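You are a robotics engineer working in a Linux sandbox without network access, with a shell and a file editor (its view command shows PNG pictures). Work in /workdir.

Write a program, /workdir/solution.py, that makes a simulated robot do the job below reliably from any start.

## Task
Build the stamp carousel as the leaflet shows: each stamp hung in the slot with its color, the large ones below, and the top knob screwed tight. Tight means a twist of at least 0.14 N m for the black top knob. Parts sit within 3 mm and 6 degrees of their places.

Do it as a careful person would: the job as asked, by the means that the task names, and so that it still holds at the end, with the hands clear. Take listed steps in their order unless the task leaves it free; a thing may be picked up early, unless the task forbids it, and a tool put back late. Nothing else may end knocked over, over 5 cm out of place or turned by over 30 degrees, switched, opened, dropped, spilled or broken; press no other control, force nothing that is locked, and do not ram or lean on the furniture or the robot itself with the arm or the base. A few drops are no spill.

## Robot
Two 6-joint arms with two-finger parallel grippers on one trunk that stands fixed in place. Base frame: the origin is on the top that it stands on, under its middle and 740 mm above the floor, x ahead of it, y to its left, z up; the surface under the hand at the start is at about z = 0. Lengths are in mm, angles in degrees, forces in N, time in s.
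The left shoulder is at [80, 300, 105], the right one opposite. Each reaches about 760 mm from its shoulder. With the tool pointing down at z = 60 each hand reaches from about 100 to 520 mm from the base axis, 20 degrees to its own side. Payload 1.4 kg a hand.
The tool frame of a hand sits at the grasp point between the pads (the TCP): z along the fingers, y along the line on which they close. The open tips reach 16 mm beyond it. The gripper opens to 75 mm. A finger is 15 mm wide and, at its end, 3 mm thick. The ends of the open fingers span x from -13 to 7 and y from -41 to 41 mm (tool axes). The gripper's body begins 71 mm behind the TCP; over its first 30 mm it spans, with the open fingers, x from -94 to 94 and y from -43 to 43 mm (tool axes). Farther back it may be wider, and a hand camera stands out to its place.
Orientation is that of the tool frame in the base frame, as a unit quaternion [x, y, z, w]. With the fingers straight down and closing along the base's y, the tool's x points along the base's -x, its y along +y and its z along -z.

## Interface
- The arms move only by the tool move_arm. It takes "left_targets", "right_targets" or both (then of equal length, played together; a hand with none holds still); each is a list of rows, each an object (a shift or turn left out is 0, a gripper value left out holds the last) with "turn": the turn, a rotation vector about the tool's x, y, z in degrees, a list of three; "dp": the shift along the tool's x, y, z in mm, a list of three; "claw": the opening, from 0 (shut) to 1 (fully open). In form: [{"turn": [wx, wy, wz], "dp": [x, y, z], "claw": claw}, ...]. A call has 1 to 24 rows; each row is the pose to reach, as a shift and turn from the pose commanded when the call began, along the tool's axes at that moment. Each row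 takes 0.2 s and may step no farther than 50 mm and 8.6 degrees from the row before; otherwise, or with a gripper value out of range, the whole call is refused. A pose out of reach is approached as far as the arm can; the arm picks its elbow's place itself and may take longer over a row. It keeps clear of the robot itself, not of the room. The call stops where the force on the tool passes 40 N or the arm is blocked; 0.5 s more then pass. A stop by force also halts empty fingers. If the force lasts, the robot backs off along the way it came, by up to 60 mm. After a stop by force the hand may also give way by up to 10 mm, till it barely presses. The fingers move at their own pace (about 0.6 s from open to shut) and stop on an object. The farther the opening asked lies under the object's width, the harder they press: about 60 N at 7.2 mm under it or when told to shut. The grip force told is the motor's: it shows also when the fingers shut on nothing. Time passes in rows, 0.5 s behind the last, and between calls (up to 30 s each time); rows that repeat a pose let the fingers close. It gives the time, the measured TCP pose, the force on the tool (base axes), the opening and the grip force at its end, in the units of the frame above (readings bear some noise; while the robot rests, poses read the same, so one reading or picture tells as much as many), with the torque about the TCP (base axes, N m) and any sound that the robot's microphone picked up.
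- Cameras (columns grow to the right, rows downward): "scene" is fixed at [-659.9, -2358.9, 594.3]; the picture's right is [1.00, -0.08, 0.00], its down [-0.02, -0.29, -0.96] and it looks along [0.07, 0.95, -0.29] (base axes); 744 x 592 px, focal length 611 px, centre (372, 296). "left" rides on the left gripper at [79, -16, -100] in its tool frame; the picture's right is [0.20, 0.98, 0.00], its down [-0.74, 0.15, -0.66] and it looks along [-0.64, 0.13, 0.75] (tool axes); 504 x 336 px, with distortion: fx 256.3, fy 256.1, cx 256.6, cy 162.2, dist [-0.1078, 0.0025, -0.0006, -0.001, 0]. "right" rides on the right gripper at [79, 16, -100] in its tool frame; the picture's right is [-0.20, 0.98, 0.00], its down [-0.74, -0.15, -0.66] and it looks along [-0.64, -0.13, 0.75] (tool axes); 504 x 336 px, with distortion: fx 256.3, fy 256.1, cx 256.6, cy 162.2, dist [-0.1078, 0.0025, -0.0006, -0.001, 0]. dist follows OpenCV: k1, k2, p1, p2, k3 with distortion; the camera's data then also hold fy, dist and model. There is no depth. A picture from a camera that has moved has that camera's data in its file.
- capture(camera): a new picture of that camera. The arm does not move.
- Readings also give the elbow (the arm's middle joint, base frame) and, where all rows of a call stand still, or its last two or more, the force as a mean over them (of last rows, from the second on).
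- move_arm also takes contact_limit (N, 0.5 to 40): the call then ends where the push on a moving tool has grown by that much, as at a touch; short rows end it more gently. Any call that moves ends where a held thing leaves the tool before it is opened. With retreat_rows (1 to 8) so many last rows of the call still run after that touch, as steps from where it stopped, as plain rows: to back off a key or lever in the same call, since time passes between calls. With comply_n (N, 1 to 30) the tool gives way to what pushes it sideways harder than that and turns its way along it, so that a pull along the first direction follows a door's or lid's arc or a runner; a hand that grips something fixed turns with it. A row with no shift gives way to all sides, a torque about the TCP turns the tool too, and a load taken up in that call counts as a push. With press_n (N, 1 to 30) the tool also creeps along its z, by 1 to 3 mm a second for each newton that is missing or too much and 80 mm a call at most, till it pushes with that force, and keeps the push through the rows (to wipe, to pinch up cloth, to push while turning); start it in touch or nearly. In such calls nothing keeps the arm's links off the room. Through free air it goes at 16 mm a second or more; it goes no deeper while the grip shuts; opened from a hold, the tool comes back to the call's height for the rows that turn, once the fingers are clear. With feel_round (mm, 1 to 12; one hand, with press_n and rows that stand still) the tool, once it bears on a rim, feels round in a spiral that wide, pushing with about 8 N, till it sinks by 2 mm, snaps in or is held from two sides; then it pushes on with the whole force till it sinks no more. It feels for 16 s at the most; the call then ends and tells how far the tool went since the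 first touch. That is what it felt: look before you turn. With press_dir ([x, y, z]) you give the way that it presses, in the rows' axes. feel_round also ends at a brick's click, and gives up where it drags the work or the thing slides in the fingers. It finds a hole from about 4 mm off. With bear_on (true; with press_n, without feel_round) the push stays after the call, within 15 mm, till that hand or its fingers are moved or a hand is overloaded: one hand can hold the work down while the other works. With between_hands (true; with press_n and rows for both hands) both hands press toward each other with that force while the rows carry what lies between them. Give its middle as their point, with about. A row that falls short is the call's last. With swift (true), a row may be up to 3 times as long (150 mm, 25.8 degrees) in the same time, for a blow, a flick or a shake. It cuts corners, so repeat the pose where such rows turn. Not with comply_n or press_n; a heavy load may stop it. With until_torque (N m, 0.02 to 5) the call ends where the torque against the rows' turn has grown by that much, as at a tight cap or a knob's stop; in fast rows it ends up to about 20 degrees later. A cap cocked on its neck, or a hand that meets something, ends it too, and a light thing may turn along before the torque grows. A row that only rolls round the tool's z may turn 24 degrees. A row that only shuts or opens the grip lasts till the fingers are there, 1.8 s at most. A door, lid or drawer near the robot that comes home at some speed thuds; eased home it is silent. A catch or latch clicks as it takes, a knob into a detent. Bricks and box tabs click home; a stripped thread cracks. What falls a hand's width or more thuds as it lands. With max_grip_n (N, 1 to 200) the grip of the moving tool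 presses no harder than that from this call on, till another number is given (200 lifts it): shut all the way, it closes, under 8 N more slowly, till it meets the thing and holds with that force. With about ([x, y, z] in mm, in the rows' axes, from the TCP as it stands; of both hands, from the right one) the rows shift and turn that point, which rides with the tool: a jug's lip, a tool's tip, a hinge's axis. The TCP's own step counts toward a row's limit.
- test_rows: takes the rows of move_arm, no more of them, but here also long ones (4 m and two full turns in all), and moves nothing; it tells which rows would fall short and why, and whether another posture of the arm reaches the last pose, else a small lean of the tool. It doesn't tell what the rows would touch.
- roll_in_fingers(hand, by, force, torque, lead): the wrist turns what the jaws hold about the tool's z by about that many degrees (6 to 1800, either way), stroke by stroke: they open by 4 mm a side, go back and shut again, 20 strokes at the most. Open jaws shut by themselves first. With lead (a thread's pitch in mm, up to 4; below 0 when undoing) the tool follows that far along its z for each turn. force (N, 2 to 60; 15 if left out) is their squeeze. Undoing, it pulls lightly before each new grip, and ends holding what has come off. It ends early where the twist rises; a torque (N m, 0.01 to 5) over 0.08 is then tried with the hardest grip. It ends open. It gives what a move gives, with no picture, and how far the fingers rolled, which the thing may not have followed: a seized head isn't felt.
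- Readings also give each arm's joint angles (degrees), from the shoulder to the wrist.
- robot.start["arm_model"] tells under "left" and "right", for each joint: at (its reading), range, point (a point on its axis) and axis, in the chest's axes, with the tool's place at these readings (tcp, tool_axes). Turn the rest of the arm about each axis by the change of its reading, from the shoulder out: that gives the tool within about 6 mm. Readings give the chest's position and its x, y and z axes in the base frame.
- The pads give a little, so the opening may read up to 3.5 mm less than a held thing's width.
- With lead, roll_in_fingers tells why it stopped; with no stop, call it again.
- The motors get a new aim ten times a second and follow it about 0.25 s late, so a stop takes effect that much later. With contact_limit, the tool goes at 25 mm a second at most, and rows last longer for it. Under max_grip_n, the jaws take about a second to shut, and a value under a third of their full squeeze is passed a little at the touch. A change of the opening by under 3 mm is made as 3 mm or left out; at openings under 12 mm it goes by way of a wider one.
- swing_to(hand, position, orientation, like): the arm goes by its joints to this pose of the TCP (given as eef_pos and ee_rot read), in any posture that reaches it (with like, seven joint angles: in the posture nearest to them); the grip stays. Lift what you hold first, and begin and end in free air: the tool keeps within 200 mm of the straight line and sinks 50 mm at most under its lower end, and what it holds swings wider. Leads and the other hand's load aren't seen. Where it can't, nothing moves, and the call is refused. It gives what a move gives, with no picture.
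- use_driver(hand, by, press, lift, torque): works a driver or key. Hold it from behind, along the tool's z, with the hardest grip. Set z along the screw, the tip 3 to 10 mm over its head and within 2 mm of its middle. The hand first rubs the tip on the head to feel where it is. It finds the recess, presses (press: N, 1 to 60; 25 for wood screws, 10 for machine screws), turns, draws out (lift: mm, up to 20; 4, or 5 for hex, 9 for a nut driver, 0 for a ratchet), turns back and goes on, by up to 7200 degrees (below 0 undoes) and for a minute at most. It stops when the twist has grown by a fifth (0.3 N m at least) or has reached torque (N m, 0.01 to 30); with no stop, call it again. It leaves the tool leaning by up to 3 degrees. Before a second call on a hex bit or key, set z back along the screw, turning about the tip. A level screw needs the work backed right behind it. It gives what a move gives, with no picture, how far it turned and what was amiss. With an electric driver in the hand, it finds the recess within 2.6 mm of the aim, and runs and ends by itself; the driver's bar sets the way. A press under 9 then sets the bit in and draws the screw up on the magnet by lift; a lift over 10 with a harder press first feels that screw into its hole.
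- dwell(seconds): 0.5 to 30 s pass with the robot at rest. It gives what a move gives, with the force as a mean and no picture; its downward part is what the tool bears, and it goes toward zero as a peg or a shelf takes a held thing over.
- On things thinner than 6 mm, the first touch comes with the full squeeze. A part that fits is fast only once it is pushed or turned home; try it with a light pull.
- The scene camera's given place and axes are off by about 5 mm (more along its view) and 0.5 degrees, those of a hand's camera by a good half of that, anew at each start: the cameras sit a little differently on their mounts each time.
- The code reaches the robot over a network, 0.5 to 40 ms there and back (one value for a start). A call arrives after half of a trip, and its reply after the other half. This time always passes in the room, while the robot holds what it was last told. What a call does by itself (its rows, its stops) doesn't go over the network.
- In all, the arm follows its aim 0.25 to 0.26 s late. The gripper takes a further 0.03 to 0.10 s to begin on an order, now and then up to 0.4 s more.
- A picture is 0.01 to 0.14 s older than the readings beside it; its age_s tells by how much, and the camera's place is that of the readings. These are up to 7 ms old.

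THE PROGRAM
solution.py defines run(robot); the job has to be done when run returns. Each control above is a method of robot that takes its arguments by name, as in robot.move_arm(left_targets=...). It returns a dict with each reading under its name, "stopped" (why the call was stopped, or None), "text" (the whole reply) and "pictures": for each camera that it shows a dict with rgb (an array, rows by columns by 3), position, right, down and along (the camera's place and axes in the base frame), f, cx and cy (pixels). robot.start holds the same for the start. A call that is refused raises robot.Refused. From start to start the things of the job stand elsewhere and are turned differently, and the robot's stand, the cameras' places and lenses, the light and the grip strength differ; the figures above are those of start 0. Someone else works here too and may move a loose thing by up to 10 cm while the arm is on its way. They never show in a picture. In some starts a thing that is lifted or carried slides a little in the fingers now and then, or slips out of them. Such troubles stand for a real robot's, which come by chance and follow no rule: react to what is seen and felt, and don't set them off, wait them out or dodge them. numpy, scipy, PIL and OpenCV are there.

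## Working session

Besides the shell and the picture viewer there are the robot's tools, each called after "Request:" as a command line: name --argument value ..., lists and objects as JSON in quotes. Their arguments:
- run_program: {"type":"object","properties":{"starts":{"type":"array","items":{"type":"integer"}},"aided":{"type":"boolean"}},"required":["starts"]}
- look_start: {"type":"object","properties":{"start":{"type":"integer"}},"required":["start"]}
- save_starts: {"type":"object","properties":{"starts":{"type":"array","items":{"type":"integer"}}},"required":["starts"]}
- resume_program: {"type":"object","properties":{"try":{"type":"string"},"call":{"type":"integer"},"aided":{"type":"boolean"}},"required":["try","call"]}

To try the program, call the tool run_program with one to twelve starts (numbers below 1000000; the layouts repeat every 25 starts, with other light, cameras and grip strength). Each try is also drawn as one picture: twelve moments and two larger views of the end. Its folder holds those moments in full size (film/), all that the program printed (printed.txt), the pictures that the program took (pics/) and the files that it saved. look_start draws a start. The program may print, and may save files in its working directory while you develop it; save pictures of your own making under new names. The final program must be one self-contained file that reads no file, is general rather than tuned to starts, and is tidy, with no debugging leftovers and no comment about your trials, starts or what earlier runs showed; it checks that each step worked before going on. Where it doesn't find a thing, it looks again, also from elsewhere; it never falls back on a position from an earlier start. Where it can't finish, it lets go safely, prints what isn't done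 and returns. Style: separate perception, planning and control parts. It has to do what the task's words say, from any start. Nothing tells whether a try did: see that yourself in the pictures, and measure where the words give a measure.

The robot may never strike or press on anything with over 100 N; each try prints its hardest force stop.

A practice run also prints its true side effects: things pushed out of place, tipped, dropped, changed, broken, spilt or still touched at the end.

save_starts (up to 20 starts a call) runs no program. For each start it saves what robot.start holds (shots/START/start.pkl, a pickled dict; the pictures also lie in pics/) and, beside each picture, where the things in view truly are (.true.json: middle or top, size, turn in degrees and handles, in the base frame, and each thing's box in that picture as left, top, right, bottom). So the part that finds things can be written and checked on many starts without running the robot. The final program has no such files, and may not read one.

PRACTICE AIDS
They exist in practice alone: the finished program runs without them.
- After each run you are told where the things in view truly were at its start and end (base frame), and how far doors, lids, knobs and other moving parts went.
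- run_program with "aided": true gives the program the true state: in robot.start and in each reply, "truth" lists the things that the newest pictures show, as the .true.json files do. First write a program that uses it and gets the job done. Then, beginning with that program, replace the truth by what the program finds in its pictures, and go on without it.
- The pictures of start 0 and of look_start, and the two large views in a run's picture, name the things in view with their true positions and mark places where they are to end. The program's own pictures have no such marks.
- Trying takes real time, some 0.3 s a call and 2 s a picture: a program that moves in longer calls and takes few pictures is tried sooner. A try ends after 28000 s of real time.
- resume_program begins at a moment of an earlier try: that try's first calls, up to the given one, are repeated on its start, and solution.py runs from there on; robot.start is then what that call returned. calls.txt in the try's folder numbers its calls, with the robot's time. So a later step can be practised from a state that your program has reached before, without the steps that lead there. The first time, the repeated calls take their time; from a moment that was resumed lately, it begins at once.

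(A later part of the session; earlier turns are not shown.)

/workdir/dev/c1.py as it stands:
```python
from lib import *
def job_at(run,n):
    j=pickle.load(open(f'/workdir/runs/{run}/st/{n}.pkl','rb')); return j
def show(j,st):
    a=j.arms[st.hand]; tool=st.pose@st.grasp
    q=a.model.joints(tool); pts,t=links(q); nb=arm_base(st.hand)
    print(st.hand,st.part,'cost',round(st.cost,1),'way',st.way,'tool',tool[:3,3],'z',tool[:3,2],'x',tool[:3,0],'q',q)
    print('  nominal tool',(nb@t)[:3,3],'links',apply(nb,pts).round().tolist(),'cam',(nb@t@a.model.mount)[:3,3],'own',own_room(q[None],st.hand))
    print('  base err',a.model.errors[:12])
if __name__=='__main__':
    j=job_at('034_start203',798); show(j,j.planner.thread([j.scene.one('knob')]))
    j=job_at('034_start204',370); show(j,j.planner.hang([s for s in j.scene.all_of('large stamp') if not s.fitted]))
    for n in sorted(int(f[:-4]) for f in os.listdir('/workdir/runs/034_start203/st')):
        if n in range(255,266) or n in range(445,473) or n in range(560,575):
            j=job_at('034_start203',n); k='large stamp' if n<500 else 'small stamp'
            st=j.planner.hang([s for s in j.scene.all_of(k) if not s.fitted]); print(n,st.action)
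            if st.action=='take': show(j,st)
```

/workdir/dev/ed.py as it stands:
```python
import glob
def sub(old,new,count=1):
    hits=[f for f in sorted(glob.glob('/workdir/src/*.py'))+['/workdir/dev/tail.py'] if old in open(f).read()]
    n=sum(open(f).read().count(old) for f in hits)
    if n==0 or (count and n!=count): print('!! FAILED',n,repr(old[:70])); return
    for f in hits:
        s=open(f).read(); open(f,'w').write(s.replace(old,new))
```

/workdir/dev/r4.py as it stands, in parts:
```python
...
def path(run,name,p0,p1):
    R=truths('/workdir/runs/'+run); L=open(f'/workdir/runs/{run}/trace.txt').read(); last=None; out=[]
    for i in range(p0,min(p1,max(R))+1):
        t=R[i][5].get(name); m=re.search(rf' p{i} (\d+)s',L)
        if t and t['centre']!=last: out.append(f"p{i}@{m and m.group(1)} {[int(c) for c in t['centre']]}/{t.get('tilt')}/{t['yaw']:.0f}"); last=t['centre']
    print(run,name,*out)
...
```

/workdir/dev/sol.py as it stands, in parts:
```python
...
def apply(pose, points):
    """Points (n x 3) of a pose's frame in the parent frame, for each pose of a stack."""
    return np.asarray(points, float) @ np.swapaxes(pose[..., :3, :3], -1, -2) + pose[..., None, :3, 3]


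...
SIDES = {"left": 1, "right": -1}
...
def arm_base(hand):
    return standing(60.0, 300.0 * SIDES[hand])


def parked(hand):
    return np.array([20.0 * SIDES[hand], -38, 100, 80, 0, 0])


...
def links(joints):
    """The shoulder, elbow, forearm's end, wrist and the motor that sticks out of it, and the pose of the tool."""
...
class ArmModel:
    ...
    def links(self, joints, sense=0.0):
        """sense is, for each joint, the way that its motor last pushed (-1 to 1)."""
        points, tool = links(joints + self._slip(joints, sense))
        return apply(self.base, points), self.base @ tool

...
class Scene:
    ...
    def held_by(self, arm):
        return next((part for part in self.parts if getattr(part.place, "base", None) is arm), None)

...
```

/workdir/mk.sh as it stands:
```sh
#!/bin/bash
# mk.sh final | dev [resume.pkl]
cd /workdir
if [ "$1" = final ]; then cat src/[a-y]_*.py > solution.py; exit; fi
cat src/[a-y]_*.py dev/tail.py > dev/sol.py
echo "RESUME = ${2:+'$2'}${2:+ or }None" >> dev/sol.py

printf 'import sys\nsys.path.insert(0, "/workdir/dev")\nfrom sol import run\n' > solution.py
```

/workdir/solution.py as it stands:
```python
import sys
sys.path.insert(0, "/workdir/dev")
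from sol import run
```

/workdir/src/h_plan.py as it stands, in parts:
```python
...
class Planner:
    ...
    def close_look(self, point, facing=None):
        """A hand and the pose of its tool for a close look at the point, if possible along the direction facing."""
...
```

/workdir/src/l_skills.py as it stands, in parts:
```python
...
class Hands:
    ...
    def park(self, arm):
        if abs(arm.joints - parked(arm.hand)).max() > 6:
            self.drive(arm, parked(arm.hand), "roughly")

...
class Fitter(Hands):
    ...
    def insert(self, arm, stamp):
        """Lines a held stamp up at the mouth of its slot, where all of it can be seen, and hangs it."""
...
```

View /tmp/a.png

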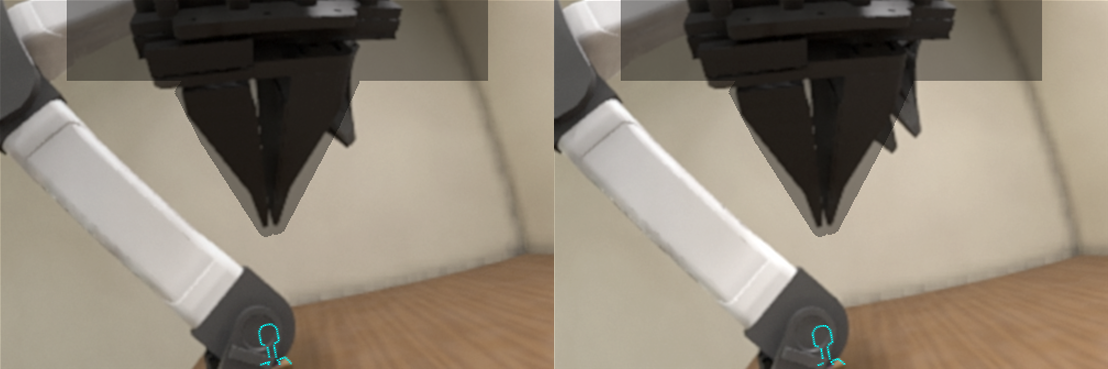

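```bash
cd /workdir && cat > /tmp/e4.py <<'EOF'
import sys; sys.path.insert(0,'/workdir/dev')
from ed import sub
sub('''SIDES = {"left": 1, "right": -1}
''','''SIDES, OTHER = {"left": 1, "right": -1}, {"left": "right", "right": "left"}
''')
sub('''        """Whether the arm's shoulder or upper arm is between its camera and a point."""
        points, tool = self.links(joints)
        eye = (tool @ self.mount)[..., None, :3, 3]
        centres, ray = np.array([[5, 0], [4, 1], [3, 2], [2, 3]]) / 5 @ points[..., :2, :] - eye, point - eye
''','''        """Whether a shoulder or upper arm, its own or the parked arm's, is between the camera and a point."""
        points, tool = self.links(joints)
        other = apply(arm_base(OTHER[self.hand]), links(parked(OTHER[self.hand]))[0])
        eye, shares = (tool @ self.mount)[..., None, :3, 3], np.array([[5, 0], [4, 1], [3, 2], [2, 3]]) / 5
        centres, ray = np.concatenate([shares @ arm[..., :2, :] - eye for arm in (points, other)], -2), point - eye
''')
sub("< [66, 48, 46, 46], -1)","< [66, 48, 46, 46] * 2, -1)")
sub('''    other = next(other for other in SIDES if other != hand)
''','''    other = OTHER[hand]
''')
sub("other = next(arm for arm in self.arms.values() if arm.hand != hand)","other = self.arms[OTHER[hand]]")
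sub('''        other = next(other for other in self.arms.values() if other is not arm)
        part = self.scene.held_by(arm)
''','''        other, part = self.arms[OTHER[arm.hand]], self.scene.held_by(arm)
''')
sub("self.park(next(other for other in self.arms.values() if other is not arm))","self.park(self.arms[OTHER[arm.hand]])")
sub("best.merit < 0.62 or best.samples < 50","best.merit < (0.62 if best.samples > 50 else 0.8) or best.samples < 35")
EOF
python3 /tmp/e4.py && ./mk.sh dev && cd dev && python3 - <<'EOF'
from c1 import *
j=job_at('053_start409',521)
for pt in ([76,427,51],[136,379,51],[300,100,30]):
    try: h,t=j.planner.close_look(np.array(pt,float)); print(pt,h,t[:3,3])
    except Trouble as e: print(pt,e)
EOF
```

```text
[76, 427, 51] no hand can look there
[136, 379, 51] right [167.58 199.9  156.  ]
[300, 100, 30] right [262.5   35.05 159.9 ]
```

Request:
run_program --starts '[418,419,420,421,422,423,424,425,426,427,428,429]' --aided true

```text
start 418: the program ran to its end; ended at 1864 s after 941 calls; force stops 0; side effects: none; picture: runs/055_start418/film.png
truly, at the start (base frame, mm): long wooden sleeve middle [494.0, -18.0, 33.0], turned 83.0 degrees; large stamp wheel middle [446.0, 266.0, 15.0], turned -65.0 degrees; large red stamp middle [226.0, 216.0, 32.0], turned -119.0 degrees; large blue stamp middle [281.0, 469.0, 32.0], turned 15.0 degrees; large yellow stamp middle [139.0, 10.0, 32.0], turned 31.0 degrees; large purple stamp middle [447.0, 118.0, 32.0], turned -7.0 degrees; large green stamp middle [197.0, 380.0, 32.0], turned -59.0 degrees; large pink stamp middle [220.0, 128.0, 32.0], turned -105.0 degrees; large teal stamp middle [147.0, 156.0, 32.0], turned -119.0 degrees; large orange stamp middle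 [269.0, 373.0, 32.0], turned -60.0 degrees; short wooden sleeve middle [394.0, -92.0, 23.0], turned -11.0 degrees; small stamp wheel middle [420.0, -254.0, 15.0], turned -86.0 degrees; small black stamp middle [460.0, 31.0, 29.0], turned -150.0 degrees; small orange stamp middle [175.0, -227.0, 29.0], turned -6.0 degrees; small green stamp middle [156.0, -277.0, 29.0], turned -104.0 degrees; small blue stamp middle [334.0, -148.0, 29.0], turned 38.0 degrees
truly, at the end (base frame, mm): long wooden sleeve middle [335.0, 41.0, 51.0], turned 114.0 degrees; large stamp wheel middle [335.0, 40.0, 98.0], turned 125.0 degrees; large red stamp middle [295.0, 97.0, 75.0], turned -146.0 degrees; large blue stamp middle [267.0, 52.0, 75.0], turned -99.0 degrees; large yellow stamp middle [278.0, 0.0, 75.0], turned -55.0 degrees; large purple stamp middle [324.0, -28.0, 75.0], turned -10.0 degrees; large green stamp middle [374.0, -17.0, 75.0], turned 36.0 degrees; large pink stamp middle [403.0, 28.0, 75.0], turned 81.0 degrees; large teal stamp middle [391.0, 80.0, 75.0], turned 126.0 degrees; large orange stamp middle [345.0, 109.0, 75.0], turned 171.0 degrees; short wooden sleeve middle [335.0, 41.0, 136.0], turned 55.0 degrees; small stamp wheel middle [335.0, 40.0, 173.0], turned 137.0 degrees; small black stamp middle [297.0, 76.0, 153.0], turned -133.0 degrees; small orange stamp middle [285.0, 25.0, 153.0], turned -73.0 degrees; small green stamp middle [325.0, -10.0, 153.0], turned -14.0 degrees; small red stamp middle [373.0, 5.0, 153.0], turned 47.0 degrees
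Trying again: the hand would come too near the robot's body.
Trying again: the hand would come too near the robot's body.
The carousel is built and its knob is tight.
VERDICT ?brass collar ?black top knob -1/-1.0/gr2 0/-0.9/bl4 0/-0.3/re3 1/-0.9/gr4 -1/-0.4/re0 0/-1.1/pu3 1/-0.9/pi5 1/-1.2/te6 1/-0.9/bl1 0/0.3/bl0 1/-0.3/or7 ?small yellow stamp 0/0.2/or1 0/-0.4/ye2
calls 941 pics 194 clock 1864 real 1239 cpu 80

start 419: the program ran to its end; ended at 2535 s after 1316 calls; force stops 0; side effects: none; picture: runs/055_start419/film.png
truly, at the start (base frame, mm): long wooden sleeve middle [458.0, 78.0, 33.0], turned 61.0 degrees; large stamp wheel middle [447.0, 285.0, 15.0], turned 174.0 degrees; large red stamp middle [442.0, 149.0, 32.0], turned 136.0 degrees; large blue stamp middle [348.0, 107.0, 32.0], turned 122.0 degrees; large yellow stamp middle [266.0, -157.0, 32.0], turned -5.0 degrees; large purple stamp middle [294.0, 123.0, 32.0], turned -82.0 degrees; large green stamp middle [280.0, 276.0, 32.0], turned 40.0 degrees; large teal stamp middle [391.0, 48.0, 32.0], turned -133.0 degrees; large orange stamp middle [207.0, 280.0, 32.0], turned 174.0 degrees; short wooden sleeve middle [132.0, -46.0, 23.0], turned -117.0 degrees; small stamp wheel middle [412.0, -345.0, 15.0], turned -71.0 degrees; small black stamp middle [226.0, -316.0, 29.0], turned 120.0 degrees; small green stamp middle [75.0, 81.0, 29.0], turned -120.0 degrees; small red stamp middle [453.0, -79.0, 29.0], turned 97.0 degrees; small blue stamp middle [461.0, -31.0, 29.0], turned -51.0 degrees; small yellow stamp middle [379.0, -223.0, 29.0], turned 156.0 degrees
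truly, at the end (base frame, mm): long wooden sleeve middle [334.0, -60.0, 51.0], turned 48.0 degrees; large stamp wheel middle [334.0, -61.0, 98.0], turned 95.0 degrees; large red stamp middle [328.0, 8.0, 75.0], turned -176.0 degrees; large blue stamp middle [281.0, -16.0, 75.0], turned -130.0 degrees; large yellow stamp middle [264.0, -66.0, 75.0], turned -85.0 degrees; large purple stamp middle [288.0, -115.0, 75.0], turned -41.0 degrees; large green stamp middle [340.0, -129.0, 75.0], turned 6.0 degrees; large pink stamp middle [386.0, -106.0, 75.0], turned 51.0 degrees; large teal stamp middle [402.0, -54.0, 75.0], turned 93.0 degrees; large orange stamp middle [377.0, -7.0, 75.0], turned 140.0 degrees; short wooden sleeve middle [335.0, -61.0, 136.0], turned -82.0 degrees; small stamp wheel middle [334.0, -61.0, 173.0], turned -119.0 degrees; small black stamp middle [309.0, -106.0, 153.0], turned -28.0 degrees; small orange stamp middle [361.0, -105.0, 153.0], turned 32.0 degrees; small green stamp middle [386.0, -60.0, 153.0], turned 92.0 degrees; small red stamp middle [358.0, -16.0, 153.0], turned 151.0 degrees
Trying again: the short sleeve sticks on the post.
Trying again: the short sleeve sticks on the post.
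Trying again: the short sleeve sticks on the post.
The carousel is built and its knob is tight.
VERDICT ?brass collar !black top knob [-150.     1.  -196.5] 0/-0.5/bl1 -1/-0.7/re0 1/-0.4/or1 1/-1.7/gr4 0/0.2/ye2 1/-0.5/bl0 1/0.2/bl4 -2/-1.6/te6 -1/0.9/pu3 1/-1.2/pi5 0/-1.0/or7 1/0.0/gr2 0/-1.0/re3 !small yellow stamp 150/116.8/ye0
calls 1316 pics 276 clock 2535 real 1693 cpu 148

start 420: the program ran to its end; ended at 1747 s after 905 calls; force stops 0; side effects: none; picture: runs/055_start420/film.png
truly, at the start (base frame, mm): long wooden sleeve middle [493.0, -46.0, 33.0], turned -76.0 degrees; large stamp wheel middle [421.0, 227.0, 15.0], turned -14.0 degrees; large red stamp middle [146.0, 296.0, 32.0], turned -74.0 degrees; large blue stamp middle [362.0, 399.0, 32.0], turned -59.0 degrees; large yellow stamp middle [272.0, 303.0, 32.0], turned -138.0 degrees; large purple stamp middle [230.0, 139.0, 32.0], turned -84.0 degrees; large pink stamp middle [376.0, 479.0, 32.0], turned -13.0 degrees; large teal stamp middle [185.0, 227.0, 32.0], turned 72.0 degrees; short wooden sleeve middle [440.0, -5.0, 23.0], turned 113.0 degrees; small stamp wheel middle [445.0, -218.0, 15.0], turned -76.0 degrees; small black stamp middle [199.0, -245.0, 29.0], turned 6.0 degrees; small orange stamp middle [157.0, 133.0, 29.0], turned 136.0 degrees; small green stamp middle [474.0, 86.0, 29.0], turned 127.0 degrees; small red stamp middle [224.0, 12.0, 29.0], turned 7.0 degrees; small yellow stamp middle [150.0, -53.0, 29.0], turned -97.0 degrees; brass collar middle [424.0, -71.0, 4.0], turned 32.0 degrees
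truly, at the end (base frame, mm): large stamp wheel middle [335.0, 41.0, 98.0], turned 93.0 degrees; large red stamp middle [331.0, 110.0, 75.0], turned -177.0 degrees; large blue stamp middle [284.0, 88.0, 75.0], turned -133.0 degrees; large yellow stamp middle [266.0, 38.0, 75.0], turned -87.0 degrees; large purple stamp middle [289.0, -10.0, 75.0], turned -43.0 degrees; large green stamp middle [338.0, -28.0, 75.0], turned 3.0 degrees; large pink stamp middle [387.0, -5.0, 75.0], turned 48.0 degrees; large teal stamp middle [404.0, 46.0, 75.0], turned 93.0 degrees; small stamp wheel middle [335.0, 40.0, 173.0], turned 5.0 degrees; small black stamp middle [385.0, 44.0, 153.0], turned 95.0 degrees; small orange stamp middle [356.0, 87.0, 153.0], turned 155.0 degrees; small green stamp middle [305.0, 82.0, 153.0], turned -145.0 degrees; small red stamp middle [284.0, 36.0, 153.0], turned -85.0 degrees; small blue stamp middle [312.0, -6.0, 153.0], turned -26.0 degrees; small yellow stamp middle [364.0, -1.0, 153.0], turned 33.0 degrees; brass collar middle [335.0, 41.0, 192.0], turned 19.0 degrees
The carousel is built and its knob is tight.
VERDICT ?black top knob 0/-0.4/gr2 -1/-0.6/bl1 0/-1.8/bl0 0/-0.9/gr4 0/-0.8/te6 0/-0.8/re3 0/-2.0/or7 -1/-1.3/pu3 0/-0.9/re0 -1/-0.6/bl4 0/-0.9/ye2 0/-0.5/or1 0/-0.6/pi5 -2/-1.8/ye5
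calls 905 pics 185 clock 1747 real 1165 cpu 89

start 421: the program ran to its end; ended at 1515 s after 769 calls; force stops 0; side effects: none; picture: runs/055_start421/film.png
truly, at the start (base frame, mm): long wooden sleeve middle [162.0, 76.0, 33.0], turned -43.0 degrees; large stamp wheel middle [450.0, 75.0, 15.0], turned -70.0 degrees; large red stamp middle [484.0, -98.0, 32.0], turned -23.0 degrees; large purple stamp middle [178.0, -5.0, 32.0], turned 88.0 degrees; large green stamp middle [304.0, 100.0, 32.0], turned -96.0 degrees; large pink stamp middle [400.0, 247.0, 32.0], turned -27.0 degrees; large teal stamp middle [349.0, -260.0, 32.0], turned 98.0 degrees; large orange stamp middle [190.0, 134.0, 32.0], turned -94.0 degrees; short wooden sleeve middle [238.0, -295.0, 23.0], turned -119.0 degrees; small stamp wheel middle [515.0, -464.0, 15.0], turned -94.0 degrees; small black stamp middle [205.0, -365.0, 29.0], turned -102.0 degrees; small orange stamp middle [311.0, -362.0, 29.0], turned -6.0 degrees; small red stamp middle [477.0, -166.0, 29.0], turned 10.0 degrees; small blue stamp middle [254.0, 47.0, 29.0], turned 7.0 degrees; small yellow stamp middle [299.0, -506.0, 29.0], turned -126.0 degrees; brass collar middle [247.0, 131.0, 4.0], turned -27.0 degrees
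truly, at the end (base frame, mm): long wooden sleeve middle [331.0, -160.0, 51.0], turned -84.0 degrees; large stamp wheel middle [330.0, -160.0, 98.0], turned -84.0 degrees; large red stamp middle [337.0, -229.0, 75.0], turned 5.0 degrees; large blue stamp middle [385.0, -204.0, 75.0], turned 51.0 degrees; large yellow stamp middle [400.0, -155.0, 75.0], turned 96.0 degrees; large purple stamp middle [375.0, -108.0, 75.0], turned 141.0 degrees; large green stamp middle [325.0, -91.0, 75.0], turned -174.0 degrees; large pink stamp middle [277.0, -115.0, 75.0], turned -129.0 degrees; large teal stamp middle [262.0, -167.0, 75.0], turned -88.0 degrees; large orange stamp middle [286.0, -213.0, 75.0], turned -40.0 degrees; short wooden sleeve middle [331.0, -160.0, 136.0], turned -95.0 degrees; small stamp wheel middle [330.0, -160.0, 173.0], turned 30.0 degrees; small black stamp middle [374.0, -134.0, 153.0], turned 121.0 degrees; small orange stamp middle [329.0, -109.0, 153.0], turned -178.0 degrees; small green stamp middle [286.0, -135.0, 153.0], turned -123.0 degrees; small red stamp middle [285.0, -187.0, 153.0], turned -59.0 degrees
The carousel is built and its knob is tight.
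VERDICT !brass collar [ -83.  291. -188.] ?black top knob -1/-0.6/re0 -1/-0.9/bl4 1/0.5/re3 -3/-1.4/gr2 1/-0.9/bl0 0/-0.5/pi5 0/0.4/bl1 -4/-1.6/te6 0/-0.8/gr4 0/0.2/ye2 0/-1.2/pu3 2/-1.0/or1 -1/-1.1/or7 !small yellow stamp -62/168.0/ye5
calls 769 pics 170 clock 1515 real 1073 cpu 77

start 422: the program ran to its end; ended at 2017 s after 998 calls; force stops 0; side effects: none; picture: runs/055_start422/film.png
truly, at the start (base frame, mm): long wooden sleeve middle [491.0, 51.0, 33.0], turned -157.0 degrees; large stamp wheel middle [450.0, 475.0, 15.0], turned -70.0 degrees; large red stamp middle [175.0, 524.0, 32.0], turned -144.0 degrees; large blue stamp middle [292.0, 466.0, 32.0], turned -36.0 degrees; large yellow stamp middle [286.0, 585.0, 32.0], turned -124.0 degrees; large purple stamp middle [217.0, 455.0, 32.0], turned -14.0 degrees; large green stamp middle [295.0, 359.0, 32.0], turned 84.0 degrees; large pink stamp middle [238.0, 526.0, 32.0], turned 14.0 degrees; large teal stamp middle [119.0, 644.0, 32.0], turned -140.0 degrees; large orange stamp middle [24.0, 443.0, 32.0], turned 106.0 degrees; short wooden sleeve middle [305.0, 118.0, 23.0], turned 164.0 degrees; small stamp wheel middle [363.0, -8.0, 15.0], turned 178.0 degrees; small black stamp middle [142.0, 171.0, 29.0], turned -150.0 degrees; small orange stamp middle [501.0, 285.0, 29.0], turned -116.0 degrees; small green stamp middle [154.0, 374.0, 29.0], turned 96.0 degrees; small red stamp middle [226.0, 17.0, 29.0], turned 106.0 degrees
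truly, at the end (base frame, mm): large stamp wheel middle [333.0, 246.0, 98.0], turned -111.0 degrees; large red stamp middle [308.0, 181.0, 75.0], turned -20.0 degrees; large blue stamp middle [362.0, 183.0, 75.0], turned 26.0 degrees; large green stamp middle [358.0, 312.0, 75.0], turned 161.0 degrees; large pink stamp middle [304.0, 308.0, 75.0], turned -155.0 degrees; large teal stamp middle [268.0, 271.0, 75.0], turned -110.0 degrees; large orange stamp middle [270.0, 217.0, 75.0], turned -65.0 degrees; small stamp wheel middle [333.0, 246.0, 173.0], turned 174.0 degrees; small black stamp middle [282.0, 250.0, 153.0], turned -95.0 degrees; small orange stamp middle [303.0, 205.0, 153.0], turned -38.0 degrees; small green stamp middle [355.0, 200.0, 153.0], turned 24.0 degrees; small red stamp middle [384.0, 240.0, 153.0], turned 84.0 degrees; small blue stamp middle [362.0, 288.0, 153.0], turned 142.0 degrees; small yellow stamp middle [312.0, 294.0, 153.0], turned -156.0 degrees; brass collar middle [333.0, 246.0, 192.0], turned -35.0 degrees; black top knob middle [332.0, 246.0, 212.0], turned 64.0 degrees
Trying again: the hand would come too near the robot's body.
Trying again: the hand would come too near the robot's body.
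Trying again: the hand would come too near the robot's body.
Trying again: the large orange stamp is not where it was.
Trying again: row 8 (row 8: the arm would meet the robot's body; short by 3.0 mm and 0.0 degrees).
Trying again: the hand would come too near the robot's body.
Trying again: row 4 (row 4: the arm would meet the robot's body; short by 7.0 mm and 0.0 degrees).
Trying again: the hand would come too near the robot's body.
Trying again: the hand would come too near the robot's body.
Trying again: stopped in row 20 (left hand): the held thing left the tool; the commanded pose is now the measured one.
Trying again: row 5 (row 5: the arm can't take that pose from this posture; short by 18.0 mm and 3.0 degrees).
Trying again: the small blue stamp faces another way.
The carousel is built and its knob is tight.
VERDICT ?brass collar ?black top knob 1/-0.8/bl0 -2/-1.0/bl4 2/0.6/gr4 0/-0.6/re3 0/-1.0/gr2 1/-1.6/pi5 2/-0.6/bl1 1/-0.4/re0 -2/-1.2/or1 -1/-1.1/pu3 0/0.4/ye5 1/-0.4/te6 2/0.9/ye2 1/-0.6/or7
calls 998 pics 213 clock 2017 real 1368 cpu 164

start 423: the program ran to its end; ended at 2025 s after 1013 calls; force stops 0; side effects: none; picture: runs/055_start423/film.png
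truly, at the start (base frame, mm): long wooden sleeve middle [325.0, -161.0, 33.0], turned -18.0 degrees; large stamp wheel middle [457.0, 261.0, 15.0], turned -84.0 degrees; large red stamp middle [110.0, 184.0, 32.0], turned -85.0 degrees; large blue stamp middle [356.0, 117.0, 32.0], turned 155.0 degrees; large yellow stamp middle [450.0, -81.0, 32.0], turned -155.0 degrees; large purple stamp middle [414.0, 422.0, 32.0], turned 74.0 degrees; large pink stamp middle [196.0, 376.0, 32.0], turned 35.0 degrees; large teal stamp middle [142.0, 43.0, 32.0], turned 125.0 degrees; large orange stamp middle [251.0, 344.0, 32.0], turned 94.0 degrees; small stamp wheel middle [447.0, -251.0, 15.0], turned -74.0 degrees; small black stamp middle [61.0, -68.0, 29.0], turned -130.0 degrees; small orange stamp middle [247.0, -140.0, 29.0], turned -107.0 degrees; small green stamp middle [327.0, -103.0, 29.0], turned 136.0 degrees; small red stamp middle [476.0, -2.0, 29.0], turned 100.0 degrees; small blue stamp middle [446.0, 55.0, 29.0], turned -3.0 degrees; small yellow stamp middle [219.0, -272.0, 29.0], turned -47.0 degrees
truly, at the end (base frame, mm): large stamp wheel middle [334.0, -9.0, 98.0], turned 149.0 degrees; large red stamp middle [274.0, 26.0, 75.0], turned -120.0 degrees; large blue stamp middle [268.0, -27.0, 75.0], turned -77.0 degrees; large yellow stamp middle [300.0, -70.0, 75.0], turned -32.0 degrees; large purple stamp middle [351.0, -76.0, 75.0], turned 14.0 degrees; large green stamp middle [394.0, -46.0, 75.0], turned 58.0 degrees; large pink stamp middle [402.0, 7.0, 75.0], turned 105.0 degrees; large teal stamp middle [370.0, 51.0, 75.0], turned 150.0 degrees; large orange stamp middle [317.0, 58.0, 75.0], turned -166.0 degrees; small stamp wheel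 middle [334.0, -10.0, 173.0], turned 171.0 degrees; small black stamp middle [284.0, -2.0, 153.0], turned -100.0 degrees; small orange stamp middle [301.0, -50.0, 153.0], turned -39.0 degrees; small green stamp middle [352.0, -59.0, 153.0], turned 21.0 degrees; small red stamp middle [385.0, -18.0, 153.0], turned 81.0 degrees; small blue stamp middle [366.0, 29.0, 153.0], turned 140.0 degrees; small yellow stamp middle [316.0, 38.0, 153.0], turned -157.0 degrees
Trying again: the hand would come too near the robot's body.
Trying again: the hand would come too near the robot's body.
Trying again: the hand would come too near the robot's body.
Trying again: the hand would come too near the robot's body.
Trying again: the hand would come too near the robot's body.
Trying again: the small wheel is not where it was.
The carousel is built and its knob is tight.
VERDICT ?brass collar ?black top knob -1/-1.6/bl1 0/0.2/gr2 -1/0.5/gr4 -1/-1.6/bl4 1/-0.0/te6 1/-0.1/pi5 -1/-1.4/bl0 0/-0.9/or7 -1/-0.2/ye2 0/-0.4/re3 2/-0.7/ye5 0/-0.9/pu3 1/-0.5/re0 0/-0.1/or1
calls 1013 pics 205 clock 2025 real 1330 cpu 102

start 424: the program ran to its end; ended at 1674 s after 827 calls; force stops 0; side effects: none; picture: runs/055_start424/film.png
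truly, at the start (base frame, mm): long wooden sleeve middle [382.0, 246.0, 33.0], turned -86.0 degrees; large stamp wheel middle [394.0, 557.0, 15.0], turned -18.0 degrees; large red stamp middle [434.0, 393.0, 32.0], turned -128.0 degrees; large blue stamp middle [229.0, 484.0, 32.0], turned -66.0 degrees; large yellow stamp middle [470.0, 324.0, 32.0], turned 176.0 degrees; large green stamp middle [116.0, 714.0, 32.0], turned 110.0 degrees; large pink stamp middle [104.0, 488.0, 32.0], turned -68.0 degrees; large teal stamp middle [226.0, 540.0, 32.0], turned -162.0 degrees; large orange stamp middle [226.0, 693.0, 32.0], turned 104.0 degrees; short wooden sleeve middle [231.0, 139.0, 23.0], turned 125.0 degrees; small stamp wheel middle [433.0, 64.0, 15.0], turned -20.0 degrees; small black stamp middle [253.0, 84.0, 29.0], turned -24.0 degrees; small orange stamp middle [176.0, 114.0, 29.0], turned -105.0 degrees; small green stamp middle [216.0, 386.0, 29.0], turned -35.0 degrees; small red stamp middle [362.0, 199.0, 29.0], turned 129.0 degrees; small blue stamp middle [203.0, -11.0, 29.0], turned -32.0 degrees
truly, at the end (base frame, mm): long wooden sleeve middle [331.0, 343.0, 51.0], turned -33.0 degrees; large stamp wheel middle [330.0, 343.0, 98.0], turned 61.0 degrees; large blue stamp middle [311.0, 410.0, 75.0], turned -163.0 degrees; large yellow stamp middle [270.0, 377.0, 75.0], turned -123.0 degrees; large purple stamp middle [264.0, 324.0, 75.0], turned -74.0 degrees; large green stamp middle [298.0, 282.0, 75.0], turned -29.0 degrees; large pink stamp middle [350.0, 276.0, 75.0], turned 17.0 degrees; large teal stamp middle [392.0, 309.0, 75.0], turned 62.0 degrees; large orange stamp middle [397.0, 362.0, 75.0], turned 106.0 degrees; small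 stamp wheel middle [330.0, 343.0, 173.0], turned 179.0 degrees; small black stamp middle [279.0, 344.0, 153.0], turned -93.0 degrees; small orange stamp middle [304.0, 299.0, 153.0], turned -30.0 degrees; small green stamp middle [355.0, 297.0, 153.0], turned 31.0 degrees; small red stamp middle [381.0, 343.0, 153.0], turned 89.0 degrees; small yellow stamp middle [306.0, 389.0, 153.0], turned -150.0 degrees; brass collar middle [330.0, 343.0, 192.0], turned -106.0 degrees
The carousel is built and its knob is tight.
VERDICT ?black top knob 0/-0.5/re0 1/-0.4/bl1 2/0.4/gr2 0/-1.0/re3 1/-0.1/bl4 0/-1.3/pu3 0/-1.1/gr4 -2/-1.0/bl0 1/0.7/te6 0/-0.4/or7 1/-0.1/pi5 1/-0.9/or1 -4/-1.0/ye2 1/-0.1/ye5
calls 827 pics 181 clock 1674 real 1173 cpu 69

start 425: the program ran to its end; ended at 1802 s after 895 calls; force stops 0; side effects: none; picture: runs/055_start425/film.png
truly, at the start (base frame, mm): long wooden sleeve middle [277.0, -287.0, 33.0], turned -9.0 degrees; large stamp wheel middle [438.0, 73.0, 15.0], turned -72.0 degrees; large yellow stamp middle [213.0, 30.0, 32.0], turned 156.0 degrees; large purple stamp middle [283.0, 103.0, 32.0], turned -103.0 degrees; large green stamp middle [375.0, 272.0, 32.0], turned -136.0 degrees; large pink stamp middle [245.0, 157.0, 32.0], turned -7.0 degrees; large orange stamp middle [161.0, 132.0, 32.0], turned -164.0 degrees; short wooden sleeve middle [456.0, -121.0, 23.0], turned 109.0 degrees; small stamp wheel middle [419.0, -390.0, 15.0], turned 91.0 degrees; small black stamp middle [218.0, -483.0, 29.0], turned -131.0 degrees; small orange stamp middle [378.0, -497.0, 29.0], turned -32.0 degrees; small red stamp middle [228.0, -353.0, 29.0], turned -9.0 degrees; small blue stamp middle [469.0, -272.0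, 29.0], turned 21.0 degrees; small yellow stamp middle [181.0, -372.0, 29.0], turned 177.0 degrees; brass collar middle [115.0, -22.0, 4.0], turned -42.0 degrees; black top knob middle [324.0, -280.0, 15.0], turned -4.0 degrees
truly, at the end (base frame, mm): long wooden sleeve middle [333.0, -160.0, 51.0], turned 57.0 degrees; large stamp wheel middle [332.0, -161.0, 98.0], turned 84.0 degrees; large red stamp middle [340.0, -91.0, 75.0], turned 175.0 degrees; large blue stamp middle [288.0, -107.0, 75.0], turned -142.0 degrees; large yellow stamp middle [264.0, -153.0, 75.0], turned -96.0 degrees; large purple stamp middle [278.0, -205.0, 75.0], turned -51.0 degrees; large green stamp middle [326.0, -230.0, 75.0], turned -5.0 degrees; large pink stamp middle [377.0, -215.0, 75.0], turned 40.0 degrees; large teal stamp middle [401.0, -168.0, 75.0], turned 85.0 degrees; large orange stamp middle [386.0, -117.0, 75.0], turned 129.0 degrees; short wooden sleeve middle [333.0, -161.0, 136.0], turned 109.0 degrees; small stamp wheel middle [332.0, -161.0, 173.0], turned 65.0 degrees; small black stamp middle [354.0, -113.0, 153.0], turned 155.0 degrees; small orange stamp middle [302.0, -119.0, 153.0], turned -144.0 degrees; small green stamp middle [281.0, -164.0, 153.0], turned -85.0 degrees; small red stamp middle [310.0, -207.0, 153.0], turned -24.0 degrees
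Trying again: the long sleeve sticks on the post.
Trying again: row 10 (row 10: the arm can't take that pose from this posture; short by 5.0 mm and 1.0 degrees).
Trying again: the collar sticks on the post.
Trying again: row 13 (row 13: joint 4 at its end (1 is at the shoulder); short by 20.0 mm and 3.0 degrees).
The carousel is built and its knob is tight.
VERDICT !brass collar [-217.  139. -188.] !black top knob [  -8.  -119.  -196.5] 1/-1.0/re3 0/0.8/bl0 0/-0.9/gr2 0/-0.3/or7 1/-0.4/or1 0/-0.8/bl4 1/-0.6/te6 0/-1.5/ye2 1/0.5/re0 0/-0.3/pu3 -1/-0.3/bl1 1/-0.7/gr4 1/0.3/pi5 !small yellow stamp -64/186.7/ye1
calls 895 pics 189 clock 1802 real 1272 cpu 91

start 426: the program ran to its end; ended at 1755 s after 876 calls; force stops 0; side effects: none; picture: runs/055_start426/film.png
truly, at the start (base frame, mm): long wooden sleeve middle [399.0, 21.0, 33.0], turned 35.0 degrees; large stamp wheel middle [395.0, 345.0, 15.0], turned -85.0 degrees; large red stamp middle [121.0, 417.0, 32.0], turned 127.0 degrees; large blue stamp middle [361.0, 571.0, 32.0], turned -74.0 degrees; large yellow stamp middle [280.0, -64.0, 32.0], turned 68.0 degrees; large purple stamp middle [234.0, 300.0, 32.0], turned -46.0 degrees; large pink stamp middle [375.0, 504.0, 32.0], turned 77.0 degrees; large teal stamp middle [216.0, -74.0, 32.0], turned 139.0 degrees; large orange stamp middle [131.0, 175.0, 32.0], turned -74.0 degrees; short wooden sleeve middle [491.0, 216.0, 23.0], turned 70.0 degrees; small stamp wheel middle [402.0, -100.0, 15.0], turned -17.0 degrees; small black stamp middle [68.0, 127.0, 29.0], turned -157.0 degrees; small orange stamp middle [106.0, -112.0, 29.0], turned -84.0 degrees; small green stamp middle [241.0, 98.0, 29.0], turned 117.0 degrees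; small red stamp middle [244.0, -3.0, 29.0], turned -15.0 degrees; small blue stamp middle [288.0, 36.0, 29.0], turned -68.0 degrees
truly, at the end (base frame, mm): long wooden sleeve middle [334.0, 141.0, 51.0], turned 26.0 degrees; large stamp wheel middle [335.0, 140.0, 98.0], turned -133.0 degrees; large red stamp middle [287.0, 89.0, 75.0], turned -43.0 degrees; large blue stamp middle [338.0, 71.0, 75.0], turned 3.0 degrees; large yellow stamp middle [386.0, 94.0, 75.0], turned 48.0 degrees; large purple stamp middle [404.0, 144.0, 75.0], turned 94.0 degrees; large pink stamp middle [331.0, 210.0, 75.0], turned -176.0 degrees; large teal stamp middle [284.0, 187.0, 75.0], turned -133.0 degrees; large orange stamp middle [265.0, 138.0, 75.0], turned -88.0 degrees; small stamp wheel middle [334.0, 141.0, 173.0], turned 90.0 degrees; small black stamp middle [334.0, 192.0, 153.0], turned -179.0 degrees; small orange stamp middle [290.0, 166.0, 153.0], turned -121.0 degrees; small green stamp middle [290.0, 114.0, 153.0], turned -61.0 degrees; small red stamp middle [333.0, 89.0, 153.0], turned 1.0 degrees; small blue stamp middle [379.0, 115.0, 153.0], turned 60.0 degrees; brass collar middle [334.0, 141.0, 192.0], turned 163.0 degrees
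The carousel is built and its knob is tight.
VERDICT ?brass collar ?black top knob -1/-0.4/gr2 1/0.0/re3 0/0.0/re0 1/-0.5/gr4 0/-0.0/bl4 0/-0.6/te6 1/-1.3/ye2 -1/-1.4/or1 2/0.1/pi5 0/-1.4/ye5 0/0.0/or7 2/-0.9/pu3 1/-1.0/bl0 1/-0.9/bl1
calls 876 pics 180 clock 1755 real 1237 cpu 86

start 427: the program ran to its end; ended at 1991 s after 989 calls; force stops 0; side effects: none; picture: runs/055_start427/film.png
truly, at the start (base frame, mm): long wooden sleeve middle [476.0, -91.0, 33.0], turned -72.0 degrees; large stamp wheel middle [418.0, 87.0, 15.0], turned -61.0 degrees; large red stamp middle [202.0, 120.0, 32.0], turned -40.0 degrees; large blue stamp middle [287.0, 244.0, 32.0], turned -133.0 degrees; large yellow stamp middle [193.0, 195.0, 32.0], turned 139.0 degrees; large purple stamp middle [360.0, 257.0, 32.0], turned 30.0 degrees; large teal stamp middle [175.0, -56.0, 32.0], turned -137.0 degrees; short wooden sleeve middle [306.0, -420.0, 23.0], turned 98.0 degrees; small stamp wheel middle [450.0, -395.0, 15.0], turned -70.0 degrees; small black stamp middle [303.0, -279.0, 29.0], turned 1.0 degrees; small orange stamp middle [217.0, -438.0, 29.0], turned -146.0 degrees; small green stamp middle [379.0, -275.0, 29.0], turned -148.0 degrees; small red stamp middle [432.0, -105.0, 29.0], turned 9.0 degrees; small blue stamp middle [258.0, -523.0, 29.0], turned 25.0 degrees; small yellow stamp middle [428.0, -243.0, 29.0], turned -115.0 degrees; brass collar middle [234.0, -388.0, 4.0], turned 50.0 degrees
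truly, at the end (base frame, mm): long wooden sleeve middle [334.0, -162.0, 51.0], turned -166.0 degrees; large stamp wheel middle [333.0, -162.0, 98.0], turned 77.0 degrees; large red stamp middle [349.0, -95.0, 75.0], turned 168.0 degrees; large blue stamp middle [296.0, -104.0, 75.0], turned -148.0 degrees; large yellow stamp middle [266.0, -147.0, 75.0], turned -103.0 degrees; large purple stamp middle [272.0, -199.0, 75.0], turned -56.0 degrees; large green stamp middle [317.0, -230.0, 75.0], turned -11.0 degrees; large pink stamp middle [370.0, -221.0, 75.0], turned 31.0 degrees; large teal stamp middle [400.0, -178.0, 75.0], turned 77.0 degrees; large orange stamp middle [391.0, -124.0, 75.0], turned 121.0 degrees; short wooden sleeve middle [334.0, -162.0, 136.0], turned -135.0 degrees; small stamp wheel middle [333.0, -162.0, 173.0], turned -162.0 degrees; small black stamp middle [285.0, -179.0, 153.0], turned -72.0 degrees; small orange stamp middle [322.0, -213.0, 153.0], turned -13.0 degrees; small green stamp middle [372.0, -196.0, 153.0], turned 48.0 degrees; small red stamp middle [382.0, -147.0, 153.0], turned 108.0 degrees
Trying again: the large teal stamp faces another way.
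Trying again: row 1 (row 1: the arm can't take that pose from this posture; short by 0.0 mm and 3.0 degrees).
Trying again: the large blue stamp faces another way.
Trying again: the large blue stamp faces another way.
Trying again: row 7 (row 7: the arm can't take that pose from this posture; short by 28.0 mm and 5.0 degrees).
The carousel is built and its knob is tight.
VERDICT !brass collar [ -99. -226. -188.] ?black top knob 0/-1.1/bl0 0/-0.8/re3 0/-1.1/te6 -1/-0.7/or7 0/-0.3/gr2 1/-1.1/re0 2/1.3/pu3 2/-0.1/gr4 1/-1.6/ye5 0/-1.2/bl1 0/-0.6/bl4 0/-1.3/ye2 -1/0.2/or1 -1/-0.4/pi5
calls 989 pics 213 clock 1991 real 1349 cpu 112

start 428: the program ran to its end; ended at 1948 s after 980 calls; force stops 0; side effects: none; picture: runs/055_start428/film.png
truly, at the start (base frame, mm): long wooden sleeve middle [462.0, 149.0, 33.0], turned 68.0 degrees; large stamp wheel middle [424.0, 380.0, 15.0], turned -82.0 degrees; large red stamp middle [135.0, 217.0, 32.0], turned 7.0 degrees; large blue stamp middle [204.0, 440.0, 32.0], turned 66.0 degrees; large yellow stamp middle [301.0, 26.0, 32.0], turned -92.0 degrees; large green stamp middle [164.0, 152.0, 32.0], turned 4.0 degrees; large pink stamp middle [274.0, 565.0, 32.0], turned 101.0 degrees; large orange stamp middle [183.0, 330.0, 32.0], turned 102.0 degrees; small stamp wheel middle [415.0, -24.0, 15.0], turned 82.0 degrees; small black stamp middle [245.0, -122.0, 29.0], turned 37.0 degrees; small orange stamp middle [315.0, -164.0, 29.0], turned 161.0 degrees; small green stamp middle [110.0, -44.0, 29.0], turned -28.0 degrees; small red stamp middle [150.0, 23.0, 29.0], turned -152.0 degrees; small blue stamp middle [416.0, -177.0, 29.0], turned 11.0 degrees; small yellow stamp middle [453.0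, 237.0, 29.0], turned -151.0 degrees; binder front cover middle [465.0, -296.0, 16.0], turned 0.0 degrees
truly, at the end (base frame, mm): long wooden sleeve middle [335.0, 144.0, 51.0], turned 109.0 degrees; large stamp wheel middle [335.0, 143.0, 98.0], turned -176.0 degrees; large red stamp middle [267.0, 140.0, 75.0], turned -86.0 degrees; large blue stamp middle [291.0, 91.0, 75.0], turned -41.0 degrees; large yellow stamp middle [340.0, 75.0, 75.0], turned 4.0 degrees; large purple stamp middle [389.0, 98.0, 75.0], turned 49.0 degrees; large green stamp middle [406.0, 148.0, 75.0], turned 94.0 degrees; large pink stamp middle [382.0, 195.0, 75.0], turned 139.0 degrees; large teal stamp middle [332.0, 213.0, 75.0], turned -177.0 degrees; large orange stamp middle [283.0, 188.0, 75.0], turned -133.0 degrees; short wooden sleeve middle [335.0, 143.0, 136.0], turned -71.0 degrees; small stamp wheel middle [335.0, 144.0, 173.0], turned 157.0 degrees; small black stamp middle [287.0, 164.0, 153.0], turned -114.0 degrees; small orange stamp middle [294.0, 111.0, 153.0], turned -49.0 degrees; small green stamp middle [342.0, 93.0, 153.0], turned 6.0 degrees; small red stamp middle [382.0, 125.0, 153.0], turned 66.0 degrees
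Trying again: the large blue stamp is not where it was.
Trying again: the hand would come too near the robot's body.
The carousel is built and its knob is tight.
VERDICT ?brass collar ?black top knob -1/0.0/bl0 0/1.2/gr4 0/-0.3/bl4 0/0.3/pu3 -1/-1.3/re3 -2/-1.2/or7 -1/0.1/te6 0/-1.8/ye2 0/-1.9/bl1 0/-1.9/re0 !small yellow stamp 78/101.5/ye4 -1/-0.5/gr2 0/0.1/pi5 4/0.6/or1
calls 980 pics 204 clock 1948 real 1331 cpu 91

start 429: the program ran to its end; ended at 1791 s after 880 calls; force stops 0; side effects: none; picture: runs/055_start429/film.png
truly, at the start (base frame, mm): long wooden sleeve middle [462.0, -169.0, 33.0], turned 41.0 degrees; large stamp wheel middle [421.0, 36.0, 15.0], turned 179.0 degrees; large red stamp middle [288.0, -16.0, 32.0], turned -158.0 degrees; large blue stamp middle [205.0, 187.0, 32.0], turned 130.0 degrees; large yellow stamp middle [472.0, 219.0, 32.0], turned 43.0 degrees; large purple stamp middle [203.0, -147.0, 32.0], turned -19.0 degrees; large pink stamp middle [370.0, 310.0, 32.0], turned 166.0 degrees; large teal stamp middle [196.0, 100.0, 32.0], turned 152.0 degrees; large orange stamp middle [160.0, 270.0, 32.0], turned 92.0 degrees; short wooden sleeve middle [244.0, -234.0, 23.0], turned -19.0 degrees; small stamp wheel middle [402.0, -424.0, 15.0], turned 90.0 degrees; small black stamp middle [208.0, -412.0, 29.0], turned 29.0 degrees; small orange stamp middle [195.0, -229.0, 29.0], turned 113.0 degrees; small green stamp middle [170.0, -367.0, 29.0], turned 18.0 degrees; small blue stamp middle [227.0, -331.0, 29.0], turned 176.0 degrees; small yellow stamp middle [400.0, -309.0, 29.0], turned -18.0 degrees
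truly, at the end (base frame, mm): long wooden sleeve middle [333.0, -161.0, 51.0], turned 27.0 degrees; large stamp wheel middle [333.0, -161.0, 98.0], turned 77.0 degrees; large red stamp middle [348.0, -93.0, 75.0], turned 166.0 degrees; large blue stamp middle [297.0, -101.0, 75.0], turned -149.0 degrees; large yellow stamp middle [265.0, -145.0, 75.0], turned -102.0 degrees; large purple stamp middle [274.0, -196.0, 75.0], turned -58.0 degrees; large green stamp middle [316.0, -227.0, 75.0], turned -13.0 degrees; large pink stamp middle [369.0, -220.0, 75.0], turned 32.0 degrees; large teal stamp middle [402.0, -177.0, 75.0], turned 76.0 degrees; large orange stamp middle [393.0, -124.0, 75.0], turned 122.0 degrees; short wooden sleeve middle [333.0, -160.0, 136.0], turned -12.0 degrees; small stamp wheel middle [332.0, -161.0, 173.0], turned 6.0 degrees; small black stamp middle [383.0, -155.0, 153.0], turned 95.0 degrees; small orange stamp middle [352.0, -114.0, 153.0], turned 154.0 degrees; small green stamp middle [302.0, -119.0, 153.0], turned -141.0 degrees; small red stamp middle [280.0, -166.0, 153.0], turned -84.0 degrees
The carousel is built and its knob is tight.
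VERDICT ?brass collar ?black top knob -1/-0.6/bl0 -1/-0.4/re0 0/-1.0/bl4 -1/-0.0/bl1 3/-0.4/gr2 0/-1.8/gr4 !small yellow stamp 162/63.0/ye0 0/0.5/or7 -2/-0.9/or1 0/-1.4/pu3 0/-0.9/pi5 0/0.2/re3 -1/0.8/te6 1/-0.1/ye2
calls 880 pics 185 clock 1791 real 1250 cpu 83
```

```bash
cd /workdir/runs; grep -E "TAKE|POST|TABLE|TROUBLE|lowered|caught" 055_start419/trace.txt | grep -A60 "TAKE.*short sleeve" | awk '/small wheel/{exit} {print}' | cut -c1-110 | head -24; echo; grep -E "TAKE|POST|TROUBLE|lowered" 055_start425/trace.txt | grep -B3 -A2 sticks | cut -c1-110; echo; grep -E "TAKE|SLOT|TABLE|TURN|POST|TROUBLE|SEARCH" 055_start422/trace.txt | grep -B1 TROUBLE | grep -v "^--" | cut -c1-105 | head -24
```

```text
[713 p170 1294s] TAKE left short sleeve cost 0.1 tilt 40 way 0 ang 0.0 [151.4 -49.7   0. ]
[722 p172 1309s] POST left short sleeve cost 0.1 tilt 36 way 0 ang 0.0 [  0.   0. 113.]
[730 p173 1332s]   caught True [  2.4  -2.3 203.6]
[736 p173 1349s]   lowered [  2.6  -2.8 198.1] 113.0
[738 p174 1354s]   TROUBLE the short sleeve sticks on the post
[738 p174 1354s] POST left short sleeve cost 0.2 tilt 45 way 0 ang 0.0 [  0.   0. 113.]
[746 p175 1372s]   caught True [  0.3  -3.2 197.3]
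[752 p175 1390s]   lowered [  1.3  -4.2 178.6] 113.0
[754 p176 1393s]   TROUBLE the short sleeve sticks on the post
[754 p176 1393s] POST left short sleeve cost 0.1 tilt 46 way 0 ang 0.0 [  0.   0. 113.]
[792 p183 1494s]   caught True [  0.4  -0.4 197.4]
[798 p183 1514s]   lowered [ -0.   -0.7 200.5] 113.0
[800 p184 1515s]   TROUBLE the short sleeve sticks on the post
[800 p184 1515s] POST left short sleeve cost 1.5 tilt 43 way 0 ang 0.0 [  0.   0. 113.]
[808 p185 1532s]   caught True [  0.9   0.9 198.7]
[813 p185 1548s]   lowered [  0.9   0.  113.1] 113.0

[109 p38 233s] TAKE right long sleeve cost 0.8 tilt 60 way 0 ang 0.0 [ 281.4 -285.3    0. ]
[119 p40 256s] POST right long sleeve cost 0.0 tilt 61 way 0 ang 0.0 [ 0.  0. 18.]
[134 p41 295s]   lowered [ -1.1   0.4 155.9] 18.0
[136 p42 298s]   TROUBLE the long sleeve sticks on the post
[136 p42 298s] POST right long sleeve cost 0.5 tilt 61 way 0 ang 0.0 [ 0.  0. 18.]
[149 p43 332s]   lowered [-1.4 -0.3 19.3] 18.0
--
[650 p156 1299s] TAKE right collar cost 0.3 tilt 25 way 0 ang 0.0 [117.8 -20.9   0. ]
[659 p158 1313s] POST right collar cost 0.1 tilt 25 way 0 ang 0.0 [  0.   0. 188.]
[673 p159 1348s]   lowered [ -0.4   1.4 201. ] 188.0
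[675 p160 1350s]   TROUBLE the collar sticks on the post
[675 p160 1350s] POST right collar cost 0.2 tilt 26 way 0 ang 0.0 [  0.   0. 188.]
[683 p161 1367s]   lowered [  0.   -0.3 188.4] 188.0

[160 p45 328s] TAKE left large orange stamp cost 0.3 tilt 25 way 0 ang 0.0 [ 36.5 444.4   0. ]
[166 p46 338s]   TROUBLE the hand would come too near the robot's body
[210 p56 420s] TAKE left large orange stamp cost 2.3 tilt 25 way 0 ang 0.0 [ 37.5 444.4   0. ]
[218 p57 437s]   TROUBLE the hand would come too near the robot's body
[365 p91 734s] TAKE left large orange stamp cost 5.0 tilt 25 way 0 ang 0.0 [ 37.6 444.6   0. ]
[373 p92 752s]   TROUBLE the hand would come too near the robot's body
[373 p92 752s] TAKE left large orange stamp cost 5.0 tilt 46 way 0 ang 0.0 [ 37.5 444.6   0. ]
[377 p93 758s]   TROUBLE the large orange stamp is not where it was
[393 p99 797s] TAKE left large orange stamp cost 6.7 tilt 46 way 0 ang 0.0 [ 38.1 443.2   0. ]
[397 p99 807s]   TROUBLE row 8 (row 8: the arm would meet the robot's body; short by 3.0 mm and 0.0 degre
[397 p99 807s] TAKE left large orange stamp cost 7.6 tilt 12 way 0 ang 0.0 [ 38.1 443.2   0. ]
[403 p100 816s]   TROUBLE the hand would come too near the robot's body
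[403 p100 816s] TAKE left large orange stamp cost 8.0 tilt 46 way 0 ang 0.0 [ 37.6 443.5   0. ]
[407 p100 824s]   TROUBLE row 4 (row 4: the arm would meet the robot's body; short by 7.0 mm and 0.0 degr
[407 p100 824s] TAKE left large orange stamp cost 8.0 tilt 25 way 2 ang 0.0 [ 37.6 443.5   0. ]
[413 p101 835s]   TROUBLE the hand would come too near the robot's body
[413 p101 835s] TAKE left large orange stamp cost 9.0 tilt 12 way 0 ang 0.0 [ 37.3 443.9   0. ]
[419 p102 844s]   TROUBLE the hand would come too near the robot's body
[428 p104 862s] TABLE left large orange stamp cost 5.6 tilt -15 way 0 ang 0.0 [140. 613.   0.]
[430 p104 870s]   TROUBLE stopped in row 20 (left hand): the held thing left the tool; the commanded pose
[564 p135 1166s] POST left short sleeve cost 0.0 tilt 45 way 0 ang 0.0 [  0.   0. 113.]
[567 p135 1170s]   TROUBLE row 5 (row 5: the arm can't take that pose from this posture; short by 18.0 mm
[610 p144 1253s] TAKE left small blue stamp cost 0.1 tilt 25 way 0 ang 0.0 [445.6 403.    0. ]
[614 p145 1260s]   TROUBLE the small blue stamp faces another way
```

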